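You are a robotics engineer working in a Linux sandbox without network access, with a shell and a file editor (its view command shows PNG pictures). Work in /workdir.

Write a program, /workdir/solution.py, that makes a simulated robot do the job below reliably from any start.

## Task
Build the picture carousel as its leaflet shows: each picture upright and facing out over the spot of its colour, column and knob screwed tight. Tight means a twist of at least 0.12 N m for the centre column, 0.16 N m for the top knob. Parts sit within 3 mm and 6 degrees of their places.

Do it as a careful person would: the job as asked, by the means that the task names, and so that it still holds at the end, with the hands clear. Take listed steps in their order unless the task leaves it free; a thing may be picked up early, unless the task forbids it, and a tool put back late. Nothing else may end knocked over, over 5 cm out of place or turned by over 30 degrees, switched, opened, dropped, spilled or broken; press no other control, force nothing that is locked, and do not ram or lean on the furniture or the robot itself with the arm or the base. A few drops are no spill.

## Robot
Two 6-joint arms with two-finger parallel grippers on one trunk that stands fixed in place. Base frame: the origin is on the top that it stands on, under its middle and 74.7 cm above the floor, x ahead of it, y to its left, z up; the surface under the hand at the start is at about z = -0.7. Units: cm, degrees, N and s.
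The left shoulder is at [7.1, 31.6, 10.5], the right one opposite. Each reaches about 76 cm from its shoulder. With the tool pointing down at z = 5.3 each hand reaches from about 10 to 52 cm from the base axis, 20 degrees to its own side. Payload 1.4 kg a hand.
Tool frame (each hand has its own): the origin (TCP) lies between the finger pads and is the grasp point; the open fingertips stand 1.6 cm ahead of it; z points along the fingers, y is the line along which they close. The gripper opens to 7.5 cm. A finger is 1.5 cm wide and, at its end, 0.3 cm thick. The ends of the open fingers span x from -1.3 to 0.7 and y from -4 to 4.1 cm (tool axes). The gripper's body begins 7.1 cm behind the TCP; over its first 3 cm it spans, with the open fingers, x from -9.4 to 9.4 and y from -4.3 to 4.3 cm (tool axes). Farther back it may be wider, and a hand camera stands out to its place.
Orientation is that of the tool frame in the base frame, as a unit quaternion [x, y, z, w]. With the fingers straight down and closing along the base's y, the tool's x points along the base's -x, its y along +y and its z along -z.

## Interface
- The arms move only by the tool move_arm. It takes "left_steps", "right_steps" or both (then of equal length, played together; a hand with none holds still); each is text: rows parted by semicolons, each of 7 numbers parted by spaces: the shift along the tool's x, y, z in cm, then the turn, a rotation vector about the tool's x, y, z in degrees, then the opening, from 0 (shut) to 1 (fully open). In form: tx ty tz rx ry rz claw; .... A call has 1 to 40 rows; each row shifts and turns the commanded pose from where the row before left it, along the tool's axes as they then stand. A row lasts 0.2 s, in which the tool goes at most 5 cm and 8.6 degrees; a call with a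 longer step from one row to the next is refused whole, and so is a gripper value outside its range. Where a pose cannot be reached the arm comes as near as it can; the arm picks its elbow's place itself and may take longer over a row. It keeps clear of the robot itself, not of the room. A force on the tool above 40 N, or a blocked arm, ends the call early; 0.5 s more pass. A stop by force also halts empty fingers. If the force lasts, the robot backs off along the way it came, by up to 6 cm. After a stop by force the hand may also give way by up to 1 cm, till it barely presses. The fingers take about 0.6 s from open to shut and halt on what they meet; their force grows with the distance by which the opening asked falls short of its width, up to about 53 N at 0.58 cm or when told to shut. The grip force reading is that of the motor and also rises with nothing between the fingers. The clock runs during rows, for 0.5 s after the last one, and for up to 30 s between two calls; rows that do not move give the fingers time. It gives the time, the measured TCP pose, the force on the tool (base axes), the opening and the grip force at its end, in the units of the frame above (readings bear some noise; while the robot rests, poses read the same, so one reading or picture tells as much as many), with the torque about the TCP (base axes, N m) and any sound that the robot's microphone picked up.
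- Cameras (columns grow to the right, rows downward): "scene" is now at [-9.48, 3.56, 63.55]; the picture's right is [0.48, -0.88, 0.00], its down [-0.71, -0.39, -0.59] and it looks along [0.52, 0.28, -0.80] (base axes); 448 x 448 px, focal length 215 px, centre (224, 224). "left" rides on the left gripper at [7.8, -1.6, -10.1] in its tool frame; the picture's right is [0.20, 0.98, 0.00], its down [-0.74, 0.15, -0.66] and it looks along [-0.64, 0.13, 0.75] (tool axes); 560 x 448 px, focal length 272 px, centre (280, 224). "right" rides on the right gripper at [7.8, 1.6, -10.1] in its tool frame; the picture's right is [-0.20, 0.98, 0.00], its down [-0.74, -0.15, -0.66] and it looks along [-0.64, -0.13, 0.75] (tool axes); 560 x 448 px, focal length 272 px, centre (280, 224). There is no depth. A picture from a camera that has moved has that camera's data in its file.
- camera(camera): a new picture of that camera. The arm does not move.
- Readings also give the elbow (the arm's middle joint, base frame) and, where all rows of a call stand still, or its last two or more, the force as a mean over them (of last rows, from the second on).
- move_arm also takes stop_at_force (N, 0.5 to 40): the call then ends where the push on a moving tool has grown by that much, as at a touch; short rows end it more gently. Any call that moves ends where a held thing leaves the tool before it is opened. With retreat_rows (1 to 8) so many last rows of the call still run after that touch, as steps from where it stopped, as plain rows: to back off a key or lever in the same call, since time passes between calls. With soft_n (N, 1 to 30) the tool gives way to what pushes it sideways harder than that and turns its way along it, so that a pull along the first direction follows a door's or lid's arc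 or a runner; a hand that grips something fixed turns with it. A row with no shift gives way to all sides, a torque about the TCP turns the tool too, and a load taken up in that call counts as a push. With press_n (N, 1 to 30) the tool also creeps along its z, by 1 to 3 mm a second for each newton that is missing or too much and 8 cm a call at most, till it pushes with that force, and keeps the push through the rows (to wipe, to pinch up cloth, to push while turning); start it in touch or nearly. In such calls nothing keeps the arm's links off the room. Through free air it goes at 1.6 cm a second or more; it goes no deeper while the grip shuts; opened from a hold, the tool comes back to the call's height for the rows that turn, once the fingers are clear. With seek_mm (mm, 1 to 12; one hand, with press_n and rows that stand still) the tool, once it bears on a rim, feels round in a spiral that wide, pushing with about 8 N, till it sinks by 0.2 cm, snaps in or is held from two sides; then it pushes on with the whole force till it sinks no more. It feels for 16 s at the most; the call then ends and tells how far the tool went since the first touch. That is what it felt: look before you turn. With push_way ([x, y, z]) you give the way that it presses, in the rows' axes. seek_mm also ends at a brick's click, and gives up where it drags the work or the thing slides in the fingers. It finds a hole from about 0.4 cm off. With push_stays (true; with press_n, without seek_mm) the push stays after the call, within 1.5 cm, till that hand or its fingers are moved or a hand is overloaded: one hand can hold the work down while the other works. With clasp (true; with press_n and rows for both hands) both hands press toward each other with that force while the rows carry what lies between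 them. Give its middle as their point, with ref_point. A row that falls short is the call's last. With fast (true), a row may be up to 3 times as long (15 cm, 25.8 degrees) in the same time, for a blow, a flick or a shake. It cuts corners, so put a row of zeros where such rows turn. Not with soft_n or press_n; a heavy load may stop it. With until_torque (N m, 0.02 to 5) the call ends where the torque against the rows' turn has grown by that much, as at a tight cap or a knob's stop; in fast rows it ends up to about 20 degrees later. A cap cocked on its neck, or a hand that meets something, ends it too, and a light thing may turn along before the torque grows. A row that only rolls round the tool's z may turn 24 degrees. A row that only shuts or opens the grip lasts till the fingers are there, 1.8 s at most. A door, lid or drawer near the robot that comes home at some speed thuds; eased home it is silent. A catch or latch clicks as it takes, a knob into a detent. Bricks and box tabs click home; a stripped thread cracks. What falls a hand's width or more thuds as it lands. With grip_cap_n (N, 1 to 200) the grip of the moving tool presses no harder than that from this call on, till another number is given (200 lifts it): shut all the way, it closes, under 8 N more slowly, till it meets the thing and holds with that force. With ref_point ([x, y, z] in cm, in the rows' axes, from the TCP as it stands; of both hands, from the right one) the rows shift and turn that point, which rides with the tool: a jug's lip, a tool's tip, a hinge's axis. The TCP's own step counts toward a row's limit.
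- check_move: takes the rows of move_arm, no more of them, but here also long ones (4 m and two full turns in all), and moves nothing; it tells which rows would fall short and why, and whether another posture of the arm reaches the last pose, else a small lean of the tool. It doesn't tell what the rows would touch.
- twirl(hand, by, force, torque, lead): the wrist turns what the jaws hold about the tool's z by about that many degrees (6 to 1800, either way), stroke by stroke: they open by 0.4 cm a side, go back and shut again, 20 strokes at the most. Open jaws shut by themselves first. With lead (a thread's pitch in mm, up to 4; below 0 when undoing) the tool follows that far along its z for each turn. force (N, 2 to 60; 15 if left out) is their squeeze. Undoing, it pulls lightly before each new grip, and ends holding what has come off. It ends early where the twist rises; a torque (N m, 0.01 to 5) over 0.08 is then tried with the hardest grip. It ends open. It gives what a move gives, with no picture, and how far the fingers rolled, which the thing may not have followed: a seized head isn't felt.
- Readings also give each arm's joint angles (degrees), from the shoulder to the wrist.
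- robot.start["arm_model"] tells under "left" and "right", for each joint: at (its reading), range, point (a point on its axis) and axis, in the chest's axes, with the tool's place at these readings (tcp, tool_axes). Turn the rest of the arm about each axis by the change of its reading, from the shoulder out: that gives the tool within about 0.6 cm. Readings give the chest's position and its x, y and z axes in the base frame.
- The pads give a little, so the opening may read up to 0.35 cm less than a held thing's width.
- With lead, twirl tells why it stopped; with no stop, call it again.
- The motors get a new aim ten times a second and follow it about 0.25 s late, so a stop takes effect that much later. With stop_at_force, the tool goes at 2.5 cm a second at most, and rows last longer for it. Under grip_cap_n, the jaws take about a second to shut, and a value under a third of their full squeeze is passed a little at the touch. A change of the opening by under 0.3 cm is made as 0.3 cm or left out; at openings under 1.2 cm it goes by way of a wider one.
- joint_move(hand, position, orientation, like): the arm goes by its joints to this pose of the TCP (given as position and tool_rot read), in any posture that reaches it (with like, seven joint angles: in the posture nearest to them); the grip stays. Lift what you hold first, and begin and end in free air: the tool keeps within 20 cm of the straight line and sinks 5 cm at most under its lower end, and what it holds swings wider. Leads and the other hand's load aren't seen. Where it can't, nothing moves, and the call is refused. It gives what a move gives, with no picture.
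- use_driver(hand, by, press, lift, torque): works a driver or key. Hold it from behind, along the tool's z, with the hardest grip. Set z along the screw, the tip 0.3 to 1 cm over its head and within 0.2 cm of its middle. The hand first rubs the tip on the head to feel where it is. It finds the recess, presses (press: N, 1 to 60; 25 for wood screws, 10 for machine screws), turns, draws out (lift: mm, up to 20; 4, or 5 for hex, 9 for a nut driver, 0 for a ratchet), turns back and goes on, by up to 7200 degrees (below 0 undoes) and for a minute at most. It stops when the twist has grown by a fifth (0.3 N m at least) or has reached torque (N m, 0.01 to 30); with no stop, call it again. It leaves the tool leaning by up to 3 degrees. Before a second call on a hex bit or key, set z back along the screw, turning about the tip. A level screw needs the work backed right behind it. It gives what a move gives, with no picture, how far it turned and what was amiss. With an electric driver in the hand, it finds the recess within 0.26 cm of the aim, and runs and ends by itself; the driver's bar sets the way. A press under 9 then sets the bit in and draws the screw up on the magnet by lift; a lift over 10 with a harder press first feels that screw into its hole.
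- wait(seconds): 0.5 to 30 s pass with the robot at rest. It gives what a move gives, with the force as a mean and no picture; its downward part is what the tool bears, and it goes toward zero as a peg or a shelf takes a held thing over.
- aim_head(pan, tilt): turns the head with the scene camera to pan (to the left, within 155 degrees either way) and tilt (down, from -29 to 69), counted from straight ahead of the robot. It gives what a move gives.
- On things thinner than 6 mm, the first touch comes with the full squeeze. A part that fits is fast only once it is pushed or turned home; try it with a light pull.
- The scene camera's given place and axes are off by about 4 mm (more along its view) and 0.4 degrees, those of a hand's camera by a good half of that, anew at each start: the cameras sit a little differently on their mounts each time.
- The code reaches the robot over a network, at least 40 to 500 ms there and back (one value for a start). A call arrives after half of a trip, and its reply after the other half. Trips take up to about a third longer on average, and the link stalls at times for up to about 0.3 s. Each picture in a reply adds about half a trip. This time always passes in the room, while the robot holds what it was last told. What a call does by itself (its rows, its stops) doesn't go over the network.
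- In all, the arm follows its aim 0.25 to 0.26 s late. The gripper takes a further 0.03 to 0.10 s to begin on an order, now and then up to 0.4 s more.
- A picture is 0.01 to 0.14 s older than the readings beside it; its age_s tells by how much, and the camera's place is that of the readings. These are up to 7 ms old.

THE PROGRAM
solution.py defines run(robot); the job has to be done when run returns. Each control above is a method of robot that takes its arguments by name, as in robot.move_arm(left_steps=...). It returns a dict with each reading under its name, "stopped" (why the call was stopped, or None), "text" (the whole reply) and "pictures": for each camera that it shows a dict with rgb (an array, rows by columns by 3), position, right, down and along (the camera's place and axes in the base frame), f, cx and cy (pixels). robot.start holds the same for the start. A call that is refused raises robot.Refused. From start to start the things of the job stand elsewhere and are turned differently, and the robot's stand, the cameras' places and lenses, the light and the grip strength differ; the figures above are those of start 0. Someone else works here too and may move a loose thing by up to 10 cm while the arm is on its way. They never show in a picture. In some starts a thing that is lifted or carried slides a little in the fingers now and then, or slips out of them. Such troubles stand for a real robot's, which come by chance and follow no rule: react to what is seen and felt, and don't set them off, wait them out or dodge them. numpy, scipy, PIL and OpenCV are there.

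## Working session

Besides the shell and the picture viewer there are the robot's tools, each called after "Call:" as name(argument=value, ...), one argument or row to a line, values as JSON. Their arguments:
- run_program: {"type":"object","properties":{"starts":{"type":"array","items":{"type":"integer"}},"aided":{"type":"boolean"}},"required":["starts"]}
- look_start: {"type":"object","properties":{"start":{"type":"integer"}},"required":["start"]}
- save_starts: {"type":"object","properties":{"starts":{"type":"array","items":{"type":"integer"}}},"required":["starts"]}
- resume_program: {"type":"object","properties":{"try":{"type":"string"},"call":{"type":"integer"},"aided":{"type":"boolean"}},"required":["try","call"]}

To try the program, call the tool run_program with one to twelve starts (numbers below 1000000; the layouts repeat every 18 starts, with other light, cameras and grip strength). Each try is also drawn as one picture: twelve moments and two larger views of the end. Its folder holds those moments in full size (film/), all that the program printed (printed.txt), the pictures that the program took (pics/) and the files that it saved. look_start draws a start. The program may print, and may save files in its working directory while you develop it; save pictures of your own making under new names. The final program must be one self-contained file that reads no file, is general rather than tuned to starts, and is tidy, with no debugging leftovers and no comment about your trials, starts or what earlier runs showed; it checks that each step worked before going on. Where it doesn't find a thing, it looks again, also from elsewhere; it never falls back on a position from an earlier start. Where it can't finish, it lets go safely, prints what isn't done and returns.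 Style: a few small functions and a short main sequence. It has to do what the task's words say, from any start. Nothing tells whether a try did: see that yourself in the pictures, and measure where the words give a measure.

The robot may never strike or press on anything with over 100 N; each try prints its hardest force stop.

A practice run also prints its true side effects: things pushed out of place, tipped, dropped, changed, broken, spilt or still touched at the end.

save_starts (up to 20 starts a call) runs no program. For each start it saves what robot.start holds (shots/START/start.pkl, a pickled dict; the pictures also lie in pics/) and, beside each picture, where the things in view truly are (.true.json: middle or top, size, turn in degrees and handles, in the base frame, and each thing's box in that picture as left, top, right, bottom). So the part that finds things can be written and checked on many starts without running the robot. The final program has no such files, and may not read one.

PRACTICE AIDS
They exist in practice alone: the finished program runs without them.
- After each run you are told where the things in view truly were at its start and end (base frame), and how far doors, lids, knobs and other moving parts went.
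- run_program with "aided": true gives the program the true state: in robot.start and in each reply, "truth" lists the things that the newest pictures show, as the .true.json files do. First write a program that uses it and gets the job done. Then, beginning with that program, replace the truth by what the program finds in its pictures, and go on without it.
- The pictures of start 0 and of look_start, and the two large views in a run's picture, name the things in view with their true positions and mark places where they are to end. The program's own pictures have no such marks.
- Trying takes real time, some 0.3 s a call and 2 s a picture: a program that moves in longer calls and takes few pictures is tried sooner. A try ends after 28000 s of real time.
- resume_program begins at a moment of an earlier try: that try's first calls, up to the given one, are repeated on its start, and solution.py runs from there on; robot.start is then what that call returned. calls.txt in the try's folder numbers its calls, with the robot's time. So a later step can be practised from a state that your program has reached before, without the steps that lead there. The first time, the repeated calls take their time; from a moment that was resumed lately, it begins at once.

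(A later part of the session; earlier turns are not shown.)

```bash
cd /workdir; ls; ls runs | tail; wc -l src/*.py dev/*.py; cat src/a_math.py src/b_shape.py src/c_parts.py
```

```text
dev
kin0.py
pics
runs
shots
solution.py
src
start0
tab.py
v
007_start0
008_start10
008_start14
008_start32
009_start2
010_start10
010_start16
012_start1
012_start10
012_start7
   118 src/a_math.py
    53 src/b_shape.py
    27 src/c_parts.py
   226 src/d_see.py
   160 src/e_arm.py
   210 src/f_cell.py
   162 src/g_hand.py
    74 dev/base0.py
    36 dev/c_parts_old.py
    48 dev/cal1.py
    36 dev/cal2.py
    14 dev/crop.py
    57 dev/dbg0.py
    36 dev/e1.py
    11 dev/e2.py
    22 dev/e3.py
    25 dev/e4.py
    25 dev/e5.py
    54 dev/e6.py
    19 dev/e7.py
    28 dev/fake.py
    48 dev/fitshape.py
    27 dev/g1.py
    17 dev/g2.py
    27 dev/g3.py
  1013 dev/lib.py
    11 dev/mont.py
    30 dev/rep.py
    17 dev/sv.py
    14 dev/t.py
    11 dev/tr.py
    72 dev/vis0.py
  2728 total
"""Builds the picture carousel with two arms.

All parts are known shapes whose edges are fitted in the pictures. One Kalman filter holds their
poses together with the errors of the arms and cameras. Lengths are in cm, angles in degrees, and
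z = 0 is the table top.
"""
import cv2
import numpy as np
from numpy.linalg import inv, norm
from scipy.optimize import linear_sum_assignment
from scipy.spatial import ConvexHull
from scipy.spatial.transform import Rotation


class Trouble(Exception):
    """A step did not work out."""


# ---------------------------------------------------------------- poses

def rot(axis, degrees):
    angle = np.radians(degrees)
    i, j = {"x": (1, 2), "y": (2, 0), "z": (0, 1)}[axis]
    pose = np.zeros(np.shape(angle) + (4, 4)) + np.eye(4)
    pose[..., i, i] = pose[..., j, j] = np.cos(angle)
    pose[..., j, i], pose[..., i, j] = np.sin(angle), -np.sin(angle)
    return pose


def shift(x=0.0, y=0.0, z=0.0):
    place = np.stack(np.broadcast_arrays(x, y, z), -1)
    pose = np.zeros(place.shape[:-1] + (4, 4)) + np.eye(4)
    pose[..., :3, 3] = place
    return pose


def to_pose(twist):
    pose = shift(*twist[:3])
    pose[:3, :3] = Rotation.from_rotvec(twist[3:], degrees=True).as_matrix()
    return pose


def to_twist(pose):
    return np.r_[pose[:3, 3], Rotation.from_matrix(pose[:3, :3]).as_rotvec(degrees=True)]


def adjoint(pose):
    """Carries a small twist from the frame at `pose` to the frame that `pose` is given in."""
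    turn = pose[:3, :3]
    return np.block([[turn, np.radians(np.cross(pose[:3, 3], turn.T).T)], [np.zeros((3, 3)), turn]])


def apply(pose, points):
    return points @ np.swapaxes(pose[..., :3, :3], -1, -2) + pose[..., None, :3, 3]


def yaw_of(pose):
    return np.degrees(np.arctan2(pose[..., 1, 0], pose[..., 0, 0]))


def tilt_of(pose):
    return np.degrees(np.arccos(np.clip(pose[..., 2, 2], -1, 1)))


def wrap(angle, period=360):
    return (angle + period / 2) % period - period / 2


def unit(vectors):
    return vectors / (norm(vectors, axis=-1, keepdims=True) + 1e-12)


# ---------------------------------------------------------------- arm kinematics, from the arm's own base

TOOL = shift(16.63, 0, -4.4) @ rot("y", 90)
LINK_MASSES = [(0, (0, 0, 0)), (1.4, (0, 0, 13)), (1.0, (12, 0, 5)), (0.45, (5, 0, 2)), (0.4, (1, 0, 0)), (0.7, (6, 0, -4))]


def links(side, q):
    """The frame and the axis of each joint."""
    chain = [((0, 0, 10.5), "z", -side, 0), ((2, 0, 0), "y", 1, 0), ((0, 0, 26.4), "y", 1, 90),
             ((24.5, 0, 6), "y", 1, 0), ((7.4, 0, 0), "z", side, 90), ((0, 0, 0), "x", -side, 0)]
    frame, result = np.eye(4), []
    for j, (offset, axis, sign, zero) in enumerate(chain):
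        frame = frame @ shift(*offset) @ rot(axis, sign * (q[..., j] - zero))
        result.append((frame, sign * frame[..., :3, "xyz".index(axis)]))
    return result


def forward(side, q):
    return links(side, q)[-1][0] @ TOOL


def inverse(side, pose):
    """Joint angles for a tool pose; where it is out of reach the elbow comes out straight."""
    wrist = pose @ inv(TOOL)
    x, y, z = np.moveaxis(wrist[..., :3, 3], -1, 0)
    heading = np.arctan2(y, x)
    turn = rot("z", -np.degrees(heading)) @ wrist
    pitch = np.arctan2(-turn[..., 2, 0], turn[..., 0, 0])
    out, up = np.hypot(x, y) - 2 - 7.4 * np.cos(pitch), z - 10.5 + 7.4 * np.sin(pitch)
    upper, fore = 26.4, np.hypot(24.5, 6)
    bend = np.arccos(np.clip((out ** 2 + up ** 2 - upper ** 2 - fore ** 2) / (2 * upper * fore), -1, 1))
    shoulder = np.arctan2(out, up) - np.arctan2(fore * np.sin(bend), upper + fore * np.cos(bend))
    elbow = bend + np.arctan2(6, 24.5)
    swing = np.pi / 2 + side * np.arcsin(np.clip(turn[..., 1, 0], -1, 1))
    roll = side * np.arctan2(turn[..., 1, 2], turn[..., 1, 1])
    return np.degrees(np.stack([-side * heading, shoulder, elbow, pitch + np.pi / 2 - shoulder - elbow, swing, roll], -1))


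def gravity_torques(side, q):
    mass, moment, torques = 0, 0, []
    for (frame, axis), (kilos, centre) in zip(links(side, q)[::-1], LINK_MASSES[::-1]):
        mass, moment = mass + kilos, moment + kilos * (frame @ [*centre, 1])[..., :3]
        torques.append((np.cross(moment - mass * frame[..., :3, 3], [0, 0, -0.0981]) * axis).sum(-1))
    return np.stack(torques[::-1], -1)


# ---------------------------------------------------------------- shapes

def ring(count, radius, phase=0.0, centre=(0, 0)):
    angle = np.radians(phase + np.arange(count) * 360 / count)
    return np.c_[np.cos(angle), np.sin(angle)] * radius + centre


def oblong(length, width):
    return np.array([[1, 1], [-1, 1], [-1, -1], [1, -1]]) * [length / 2, width / 2]


def at_height(outline, z):
    return np.c_[outline, np.full(len(outline), z)]


def solid(corners):
    """The planes of a convex body, always sixteen of them."""
    planes = ConvexHull(corners).equations
    return np.resize(planes[np.unique(planes.round(4) + 0.0, axis=0, return_index=True)[1]], (16, 4))


class Shape:
    """Convex solids, and samples of their edges: point, direction and the normals of both faces."""

    def __init__(self, period, step=0.5):
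        self.period, self.step = period, step
        self.edges, self.solids = np.zeros((0, 4, 3)), np.zeros((0, 16, 4))

    def line(self, a, b, one, other):
        count = max(1, int(norm(b - a) / self.step))
        samples = [[a + (b - a) * (i + 0.7) / (count + 0.4), unit(b - a), one, other] for i in range(count)]
        self.edges = np.concatenate([self.edges, samples])

    def marks(self, outlines, z):
        for outline in outlines:
            corners = at_height(outline, z)
            for a, b in zip(corners, np.roll(corners, -1, 0)):
                self.line(a, b, UP, UP)
        return self

    def prism(self, outline, bottom, top):
        corners, rise = at_height(outline, bottom), UP * (top - bottom)
        normals = unit(np.cross(np.roll(corners, -1, 0) - corners, UP))
        for a, b, normal, before in zip(corners, np.roll(corners, -1, 0), normals, np.roll(normals, 1, 0)):
            self.line(a, b, normal, -UP)
            self.line(a + rise, b + rise, normal, UP)
            self.line(a, a + rise, normal, before)
        coarse = corners[::-(-len(corners) // 14)]
        self.solids = np.concatenate([self.solids, [solid(np.r_[coarse, coarse + rise])]])
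        return self


UP = np.array([0.0, 0.0, 1.0])
COLOURS = {"red": 0, "yellow": 50, "green": 125, "blue": 220, "orange": 25, "purple": 278}  # hues, in the spots' order
SOCKETS, SPOTS, POCKETS = ring(6, 6.62), ring(6, 6.58, 30), ring(3, 4.2)

FOOT = Shape(120).prism(ring(48, 6.0), 0, 1.6).prism(ring(10, 0.4), 1.6, 2.75).marks([ring(14, 0.755, 0, c) for c in POCKETS], 1.6)
GLIDE = Shape(0).prism(ring(14, 0.68), 0, 1.1)
TURNTABLE = (Shape(60).prism(ring(6, 8.3), 0, 1.4).prism(ring(24, 1.39), 1.4, 3.2).prism(ring(10, 0.33), 3.2, 4.5)
             .marks([ring(3, 0.92, 180 + 60 * k, c) for k, c in enumerate(SOCKETS)] + [ring(10, 0.53, 0, c) for c in SPOTS], 1.4))
COLUMN = Shape(45, 0.4).prism(ring(8, 1.18, 22.5), 0, 6.8).prism(ring(10, 0.33), 6.8, 10.4)
POST = Shape(120).prism(ring(6, 1.09, 30), 0.8, 9.4)
for face in at_height(ring(3, 1), 0):
    for lip in (0.95 * face + 0.2 * np.cross(UP, face), 0.95 * face - 0.2 * np.cross(UP, face)):
        POST.line(lip + 1.1 * UP, lip + 8.8 * UP, face, face)
PICTURE = Shape(360).prism(oblong(5.6, 0.3), 0, 8.6)  # it faces along its -y
ROOF = (Shape(60).prism(ring(6, 8.3), 0, 0.6).prism(ring(24, 1.48), 0.6, 1.8)
        .marks([ring(10, 0.39, 0, c) for c in SOCKETS], 0.6).marks([ring(10, 0.42)], 1.8))
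COLLAR = Shape(0).prism(ring(20, 1.09), 0, 0.9).marks([ring(10, 0.42)], 0.9)
KNOB = Shape(0).prism(ring(24, 1.3), 0, 1.8)
POST_RACK = Shape(180, 0.8).prism(oblong(9.9, 14.8), 0, 1.4)
PICTURE_RACK = Shape(180, 0.8).prism(oblong(16, 17), 0, 1.4)
TRAY = Shape(180, 0.8).marks([oblong(8.5, 22)], 0.75)

FINGER = np.array([solid([(x, y, z) for z, xs, ys in sections for x in xs for y in ys]) for sections in (
    [(1.7, (-0.6, 0.8), (-0.08, 0.4)), (-1.3, (-2.7, 0.9), (0.0, 0.85))],
    [(-1.3, (-2.7, 0.9), (0.0, 0.9)), (-7.0, (-8.5, 1.3), (0.2, 3.3))])])
PALM = np.array([solid([(x, y, z) for x in (-9.4, 0.6) for y in (-6, 6) for z in (-6.3, -25)])])
```

```bash
cd /workdir; cat src/d_see.py src/e_arm.py
```

```text
# ---------------------------------------------------------------- what is believed

class Belief:
    """A Kalman filter over the errors of everything that has signed up with it."""

    def __init__(self):
        self.covariance, self.owners = np.zeros((0, 0)), []

    def sign_up(self, owner, count):
        size = len(self.covariance)
        self.covariance = np.pad(self.covariance, (0, count))
        self.owners.append(owner)
        return np.arange(size, size + count)

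    def forget(self, index, doubt):
        self.covariance[index, :] = self.covariance[:, index] = 0
        self.loosen(index, doubt)

    def loosen(self, index, doubt):
        self.covariance[index, index] += np.square(doubt)

    def update(self, offset, information, jacobian, spread):
        cross = self.covariance @ jacobian.T
        step = cross @ np.linalg.solve(spread, offset)
        shrink = cross @ information @ inv(np.eye(len(offset)) + spread @ information) @ cross.T
        self.covariance -= (shrink + shrink.T) / 2
        for owner in self.owners:
            owner.correct(step[owner.index])


class Frame:
    """An uncertain pose on another frame, on an arm or, without a parent, on the table."""

    def __init__(self, belief, parent, local, doubt):
        self.belief, self.index = belief, belief.sign_up(self, 6)
        self.put(parent, local, doubt)

    def put(self, parent, local, doubt):
        self.parent, self.local = parent, local
        self.belief.forget(self.index, doubt)

    def loosen(self, doubt):
        self.belief.loosen(self.index, doubt)

    def correct(self, step):
        self.local = self.local @ to_pose(step)

    def pose(self):
        return self.parent.pose() @ self.local if self.parent else self.local

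    def jacobian(self):
        jacobian = self.parent.jacobian() if self.parent else np.zeros((6, len(self.belief.covariance)))
        jacobian[:, self.index] = adjoint(self.pose())
        return jacobian


class Part(Frame):
    def __init__(self, belief, name, shape, parent, local, doubt):
        super().__init__(belief, parent, local, doubt)
        self.name, self.shape = name, shape

    def family(self):
        """This part and all that rests on it."""
        return [self] + [part for child in self.belief.owners if child.parent is self for part in child.family()]

    def solids(self):
        return self.shape.solids @ inv(self.pose())


# ---------------------------------------------------------------- seeing

def moved(pose, edges):
    edges = edges @ pose[:3, :3].T
    edges[:, 0] += pose[:3, 3]
    return edges


def hidden(points, eye, solids):
    """Which points have a solid between themselves and the eye."""
    near = solids[..., :3] @ points.T + solids[..., 3:] + 0.03
    far = (solids[..., :3] @ eye + solids[..., 3])[..., None]
    crossing = near / (near - far + 1e-12)
    enter = np.where(near > far, crossing, 0).max(1, initial=0)
    leave = np.where(near > far, 1, crossing).min(1, initial=1)
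    return (enter < leave).any(0)


def sample(image, pixels):
    return cv2.remap(image, pixels.astype(np.float32), None, cv2.INTER_LINEAR)


class View:
    """One picture, in which parts are found by their edges."""

    def __init__(self, picture, camera, covered):
        self.camera, self.covered, self.rgb = camera, covered, picture["rgb"]
        self.focal, self.centre = picture["f"], np.array([picture["cx"], picture["cy"]]) - 0.5
        smooth = cv2.GaussianBlur(self.rgb.astype(np.float32), (0, 0), 0.6)
        dx, dy = cv2.Scharr(smooth, -1, 1, 0) / 32, cv2.Scharr(smooth, -1, 0, 1) / 32
        grain = 1.5 + 1.5 * np.median(norm(np.hypot(dx, dy), axis=2))
        self.dx, self.dy = dx / grain, dy / grain
        self.evidence = np.array([self.edges_across(angle) for angle in np.arange(8) * np.pi / 8])

    def edges_across(self, angle):
        across = norm(self.dx * float(np.cos(angle)) + self.dy * float(np.sin(angle)), axis=2)
        along = norm(self.dy * float(np.cos(angle)) - self.dx * float(np.sin(angle)), axis=2)
        strength = np.maximum(across - 1.5 * along, 0) ** 2
        evidence = cv2.GaussianBlur(cv2.dilate(strength / (strength + 1), np.ones((3, 3))), (0, 0), 1.3)
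        return np.pad(evidence[1:-1, 1:-1], 1, constant_values=0.2)

    def project(self, points):
        return points[..., :2] / np.maximum(points[..., 2:], 0.5) * self.focal + self.centre

    def trace(self, pose, edges):
        """Pixels of the edge samples, and the directions across them, for a pose before the camera."""
        pixels = self.project(apply(pose, edges[:, 0]))
        along = self.project(apply(pose, edges[:, 0] + 0.01 * edges[:, 1])) - pixels
        return pixels, along[..., ::-1] * [-1, 1]

    def shows(self, points):
        camera = self.camera.pose()
        pixels = self.project(apply(inv(camera), points))
        inside = ((pixels > 4) & (pixels < np.array(self.rgb.shape[1::-1]) - 5)).all(1)
        inside[inside] = ~self.covered(points[inside], self.camera)
        return inside

    def visible_edges(self, part):
        edges = np.concatenate([moved(member.pose(), member.shape.edges) for member in part.family()])
        sight = unit(self.camera.pose()[:3, 3] - edges[:, 0])
        facing = (edges[:, 2:] * sight[:, None]).sum(2) > 0
        bend = (edges[:, 2] * edges[:, 3]).sum(1)
        edges = edges[np.where((bend > 0.8) & (bend < 0.9999), facing[:, 0] != facing[:, 1], facing.any(1))]
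        return moved(inv(part.pose()), edges[self.shows(edges[:, 0])])

    def motion(self, pose, edges):
        """How far each sample moves across its edge, in pixels, for a small twist of the part."""
        points, across = apply(pose, edges[:, 0]), unit(self.trace(pose, edges)[1])
        slope = np.c_[across, -(across * points[:, :2]).sum(1) / points[:, 2]] * self.focal / points[:, 2:] @ pose[:3, :3]
        return np.c_[slope, np.radians(np.cross(edges[:, 0], slope))]

    def rate(self, pose, edges, twists):
        poses = shift(*twists[:, :3].T)
        poses[:, :3, :3] = Rotation.from_rotvec(twists[:, 3:], degrees=True).as_matrix()
        pixels, across = self.trace(pose @ poses, edges)
        column, row = np.moveaxis((pixels + 0.5).astype(int).clip(0, np.array(self.rgb.shape[1::-1]) - 1), -1, 0)
        sector = (np.arctan2(across[..., 1], across[..., 0]) * (8 / np.pi) + 8.5).astype(int) % 8
        return self.evidence[sector, row, column].mean(1)

    def search(self, pose, edges, spread):
        """The twist within the doubt that puts most samples near an edge of the picture."""
        random, root = np.random.default_rng(0), np.linalg.cholesky(spread)
        edges = edges[random.permutation(len(edges))[:110]]
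        _, sizes, axes = np.linalg.svd(self.motion(pose, edges) @ root / np.sqrt(len(edges)), full_matrices=False)
        count = int(np.clip(12 * np.prod(np.maximum(1, 1.2 * sizes)), 100, 60000))
        draws = np.r_[np.zeros((1, 6)), random.normal(size=(count, 6)) * np.minimum(1.3, 2 * sizes)]
        for pixels in (2.5, 1.5, 0.8, 0):
            twists = draws @ axes @ root.T
            scores = np.concatenate([self.rate(pose, edges, chunk) for chunk in np.array_split(twists, len(twists) // 2000 + 1)])
            order = np.argsort(0.003 * (draws ** 2).sum(1) - scores)[:3 + count // 300]
            near = np.repeat(draws[order], 25, 0)
            draws = np.r_[draws[order], near + random.normal(size=near.shape) * np.minimum(pixels / (sizes + 1e-9), np.minimum(0.6, sizes))]
        return twists[order[0]]

    def snap(self, pixels, across, span):
        """Distance from each pixel to the best edge across it, and how clear that edge is."""
        steps = np.arange(-span - 1, span + 1.1, 0.5)
        line = pixels[:, None] + across[:, None] * steps[:, None]
        dx, dy, (nx, ny) = sample(self.dx, line), sample(self.dy, line), across.T[:, :, None, None]
        strength, askew = norm(dx * nx + dy * ny, axis=2), norm(dy * nx - dx * ny, axis=2)
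        inner = strength[:, 2:-2]
        clear = (inner >= strength[:, 1:-3]) * (inner > strength[:, 3:-1]) * (inner > 1.5 * askew[:, 2:-2]) * inner ** 2 / (inner ** 2 + 1)
        best = (clear * inner / (inner + 2) * np.exp(-(steps[2:-2] / span) ** 2)).argmax(1)
        rows = np.arange(len(pixels))
        before, peak, after = strength[rows, best], strength[rows, best + 2], strength[rows, best + 4]
        between = np.clip(0.5 * (before - after) / np.minimum(before - 2 * peak + after, -1e-3), -0.6, 0.6)
        return steps[best + 2] + between, clear[rows, best]

    def refine(self, pose, edges, spread, twist):
        """Pulls the samples onto edges. Gives the share that fits, the twist and its information."""
        for span in (4, 3, 2, 2, 1.5):
            trial = pose @ to_pose(twist)
            pixels, across = self.trace(trial, edges)
            gaps, clear = self.snap(pixels, unit(across), span)
            slopes, step = self.motion(trial, edges), np.zeros(6)
            for _ in range(3):
                weights = clear / (1 + ((gaps - slopes @ step) * 3 / span) ** 2)
                information = slopes.T * weights @ slopes / 0.6 ** 2
                step = np.linalg.solve(information + inv(spread), slopes.T * weights @ gaps / 0.6 ** 2 - inv(spread) @ twist)
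            twist = to_twist(to_pose(twist) @ to_pose(step))
        return (clear * np.exp(-(gaps - slopes @ step) ** 2 / 1.5)).mean(), twist, information

    def match(self, part):
        """The share of the part's visible edges that is found, and the measurement that they give."""
        edges = self.visible_edges(part)
        if len(edges) < 8:
            return 0.0, None
        pose = inv(self.camera.pose()) @ part.pose()
        jacobian = adjoint(inv(part.pose())) @ (part.jacobian() - self.camera.jacobian())
        spread = jacobian @ part.belief.covariance @ jacobian.T + np.diag([0.015] * 3 + [0.1] * 3) ** 2
        sight = inv(pose)[:3, 3] - edges[:, 0].mean(0)
        spread[:3, :3] += np.outer(sight, sight) * (0.15 * norm(sight) / self.focal / (0.2 + norm(edges[:, 0, :2].std(0)))) ** 2
        fits = [self.refine(pose, edges, spread, twist) for twist in (np.zeros(6), self.search(pose, edges, spread))]
        share, twist, information = max(fits, key=lambda fit: fit[0] - 0.004 * fit[1] @ inv(spread) @ fit[1])
        return share, (twist, information, jacobian, spread)

    def fit(self, part, least=0.4):
        """Fits the part, and learns from it if at least that share of its edges is found."""
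        share, measurement = self.match(part)
        if share >= least:
            part.belief.update(*measurement)
        return share >= least

    def pixels(self, points):
        return self.project(apply(inv(self.camera.pose()), points))

    def likeness(self, paint, points, size):
        """How well the colour in a patch of that size around each point fits the paint."""
        image = self.rgb.astype(np.float32) + 4
        pale = image.min(2)
        red, green, blue = np.moveaxis(np.log(image / image[pale >= np.percentile(pale, 97)].mean(0)), 2, 0)
        tone = np.dstack([red - green, blue - green, (red + green + blue) / 3])
        fits = np.exp(-0.5 * (((tone - paint[0]) / paint[1]) ** 2).sum(2)).astype(np.float32)
        blur = size * self.focal / np.median(norm(points - self.camera.pose()[:3, 3], axis=1))
        return sample(cv2.GaussianBlur(fits, (0, 0), blur), self.pixels(points)[None])[0]


# ---------------------------------------------------------------- arms

MOUNTS = {"left": [7.785, -1.565, -10.08, -34.40, -27.93, 74.70], "right": [7.875, 1.667, -10.0, -29.58, -36.23, 96.79]}
LOWEST = np.array([-140, -60, 26, -84, 10, -113])
HIGHEST = np.array([165, 112, 150, 85, 170, 113])
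STICTION = np.array([0.5, 1.05, 0.9, 1.0, 0.7, 0.75])
BACKLASH = np.array([0.22, 0.05, 0.02, 0.05, 0.08, 0.07])
WOBBLE = [0.07, 0.06, 0.06, 0.1, 0.08, 0.1]
STIFFNESS = np.radians([80, 80, 80, 10, 10, 10])  # N m per degree
FULL_GAP = 7.5
SHOULDER = np.array([0, 1.0, 0, 0, 0, 0])
FINGER_BALLS = np.array([(0.35, 1.3, 0.25), (-0.3, 1.3, 0.25), (0.35, 0.4, 0.35), (-1, 0.4, 0.35), (0.3, -1, 0.5), (-0.9, -1, 0.5),
                         (-2, -1, 0.5), (0.2, -2.6, 0.8), (-1.5, -2.6, 0.8), (-3.2, -2.6, 0.8), (0, -4.5, 1.2), (-2.5, -4.5, 1.2),
                         (-5, -4.6, 1.2), (0, -6, 1.5), (-3, -6, 1.5), (-6, -6, 1.5), (-8.6, -6.4, 1.5)])  # x, z, radius
HAND_BALLS = np.array([(x, y, -8.2, 2) for x in (-7.6, -4.4, -1.2) for y in (-3, 0, 3)]
                      + [(-4.4, 0, -11, 3.5), (-4.4, 0, -16.6, 4.5), (1, 0, -11.3, 1.6), (4.5, 0, -11.2, 1.9)])


class Arm:
    """One arm: where it is told to be (aim), where it reads (q), and how the truth differs from that."""
    parent = None

    def __init__(self, robot, belief, name):
        self.robot, self.belief, self.name, self.side = robot, belief, name, 1 if name == "left" else -1
        self.base = Frame(belief, None, shift(6, 30 * self.side) @ rot("y", -0.9), [1.3, 0.3, 0.6, 0.3, 0.4, 0.2])
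        self.camera = Frame(belief, self, to_pose(MOUNTS[name]), [0.3, 0.3, 0.35, 0.25, 0.25, 0.25])
        self.grip = Frame(belief, self, np.eye(4), np.zeros(6))
        self.offsets, self.sag, self.wobble = np.zeros(6), np.array([0, 0.05, 0.06, 0.5, 0.7, 0.5]), np.zeros(6)
        self.index = belief.sign_up(self, 18)
        belief.forget(self.index, [0.3, 0.6, 1.2, 3.5, 0.6, 3.5] + [0, 0.03, 0.08, 0.3, 0.4, 0.4] + WOBBLE)
        self.read(robot.start)
        self.aim, self.opening, self.in_step, self.held = self.q, FULL_GAP, False, None
        self.lag = 0.8 * STICTION

    def read(self, reply):
        pose = shift(*reply[self.name + "_position"])
        pose[:3, :3] = Rotation.from_quat(reply[self.name + "_tool_rot"]).as_matrix()
        self.read_pose(pose)
        self.reply, self.gap = reply, reply[self.name + "_finger_gap"]

    def read_pose(self, pose):
        self.q = inverse(self.side, shift(-6, -30 * self.side) @ pose)

    def correct(self, step):
        self.offsets, self.sag, self.wobble = np.array([self.offsets, self.sag, self.wobble]) + step.reshape(3, 6)

    def errors(self, q):
        play = BACKLASH * np.clip((self.aim - self.q) / 0.4, -1, 1)
        return self.offsets + self.sag * gravity_torques(self.side, q) + self.wobble - play

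    def pose(self, q=None):
        """The true pose of the tool, now or at other joint readings."""
        q = self.q if q is None else q
        return self.base.pose() @ forward(self.side, q + self.errors(q))

    def solve(self, pose):
        """The joint readings at which the tool truly has this pose."""
        q = inverse(self.side, inv(self.base.pose()) @ pose)
        return q - self.errors(q - self.offsets)

    def jacobian(self):
        twists, jacobian = self.joint_twists(self.q, np.zeros(3)), self.base.jacobian()
        jacobian[:, self.index] = np.c_[twists, twists * gravity_torques(self.side, self.q), twists]
        return jacobian

    def solids(self):
        """The gripper, as it hides things from its camera."""
        half = self.gap / 2
        places = [shift(0, half), shift(0, -half) @ np.diag([1, -1, 1, 1])]
        return np.concatenate([PALM] + [FINGER @ inv(place) for place in places]) @ inv(self.pose())

    def hand_balls(self, q, gap):
        """Centres and radii of balls that cover the hand."""
        x, z, radius = FINGER_BALLS.T
        fingers = [np.c_[x, side * (gap / 2 + radius), z, radius] for side in (-1, 1)]
        balls = np.concatenate(fingers + [HAND_BALLS, [(8.4, -1.6 * self.side, -11, 2.2)]])
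        return apply(self.pose(q), balls[:, :3]), balls[:, 3]

    def limb_balls(self, q):
        """The same for the base, the upper arm (seven balls together), the forearm and the wrist."""
        frames = [self.base.pose() @ frame for frame, _ in links(self.side, q)]
        places = {0: [(0, 0, -7), (0, 0, -2)], 1: [(0, 0, z) for z in (0, 6.5, 13, 19.5, 26)],
                  2: [(x, 0, 6) for x in (2, 8, 14, 19, 24.5)], 3: [(3, 0, 4), (7.4, 0, 5)]}
        return np.concatenate([apply(frames[j], np.array(points)) for j, points in places.items()], -2), np.full(14, 4.6)

    def balls(self):
        return [np.concatenate(both) for both in zip(self.hand_balls(self.q, self.gap), self.limb_balls(self.q))]

    def joint_twists(self, q, point):
        """How each joint moves a point of the tool, and turns the tool, per degree."""
        joints = links(self.side, q + self.errors(q))
        twists = np.array([np.r_[np.radians(np.cross(frame[:3, 3], axis)), axis] for frame, axis in joints]).T
        return adjoint(shift(*-point) @ self.base.pose()) @ twists

    def strain(self, q, point, force, torque=(0, 0, 0)):
        """How far the aim has to lie beyond the soft joints to exert this force and torque at the point."""
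        twists = self.joint_twists(q, point)
        return (np.degrees(twists[:3].T) @ force / 100 + twists[3:].T @ torque) / STIFFNESS

    def picture(self):
        picture = self.robot.camera(camera=self.name)["pictures"][self.name]
        self.read_pose(camera_pose(picture) @ inv(to_pose(MOUNTS[self.name])))
        self.wobble = np.zeros(6)
        self.belief.forget(self.index[12:], WOBBLE)
        return picture

    def rows_to(self, aim, pace):
        """Rows along the straight way of the joints, at this share of the top speed."""
        for count in range(1, 400):
            poses = forward(self.side, np.linspace(self.aim, aim, count + 1))
            steps = np.array([to_twist(step) for step in inv(poses[:-1]) @ poses[1:]])
            if norm(steps[:, :3], axis=1).max() < 4.9 * pace and norm(steps[:, 3:], axis=1).max() < 8.5 * pace:
                break
        self.aim = aim
        return [" ".join(f"{value:.5f}" for value in [*step, self.opening / FULL_GAP]) for step in steps]

    def send(self, aims, pace=1.0, **options):
        """Commands the joints through these aims. Gives whether the robot went all the way."""
        rows = [row for aim in aims for row in self.rows_to(np.clip(aim, LOWEST - 2.5, HIGHEST + 2.5), pace)]
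        for first in range(0, len(rows), 40):
            self.read(self.robot.move_arm(**{self.name + "_steps": ";".join(rows[first:first + 40])}, fast=pace > 1, **options))
            if self.reply["stopped"] or "out of reach" in self.reply["text"]:
                self.aim, self.in_step = self.q, False
                return False
        return True

    def get_in_step(self):
        """After a stop the robot's own aim is unknown; a move by the joints sets it anew."""
        pose = shift(6, 30 * self.side) @ forward(self.side, self.aim)
        self.read(self.robot.joint_move(hand=self.name, position=pose[:3, 3].tolist(),
                                        orientation=Rotation.from_matrix(pose[:3, :3]).as_quat().tolist(),
                                        like=np.insert(self.aim, 2, 0).tolist()))
        self.in_step = True

    def move(self, goals, pace=1.0, rest=1, **options):
        """Brings the joint readings through these goals, aiming ahead of them by the joints' friction."""
        aims, last, lead = [], self.q, self.aim - self.q
        for goal in goals:
            lead = np.where(abs(goal - last) > 0.15, 0.8 * STICTION * np.sign(goal - last), np.clip(lead, -STICTION, STICTION))
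            aims, last = aims + [goal + lead], goal
        return self.send(aims + aims[-1:] * rest, pace, **options)

    def trim(self, goal, joints):
        """Sets these joints finely: each takes a run-up and stops behind its aim by as much as it last did."""
        run_up = np.where(joints, goal - 1.2 - STICTION, self.aim)
        aim = np.where(joints, goal + self.lag, self.aim)
        self.send([run_up, *np.linspace(run_up, aim, 4), aim])
        self.lag = np.where(joints, np.clip(aim - self.q, -STICTION, 2.5 * STICTION), self.lag)

    def open(self, gap):
        self.opening = gap
        self.send([self.aim, self.aim])


def camera_pose(picture):
    pose = shift(*picture["position"])
    pose[:3, :3] = Rotation.from_matrix(np.transpose([picture["right"], picture["down"], picture["along"]])).as_matrix()
    return pose
```

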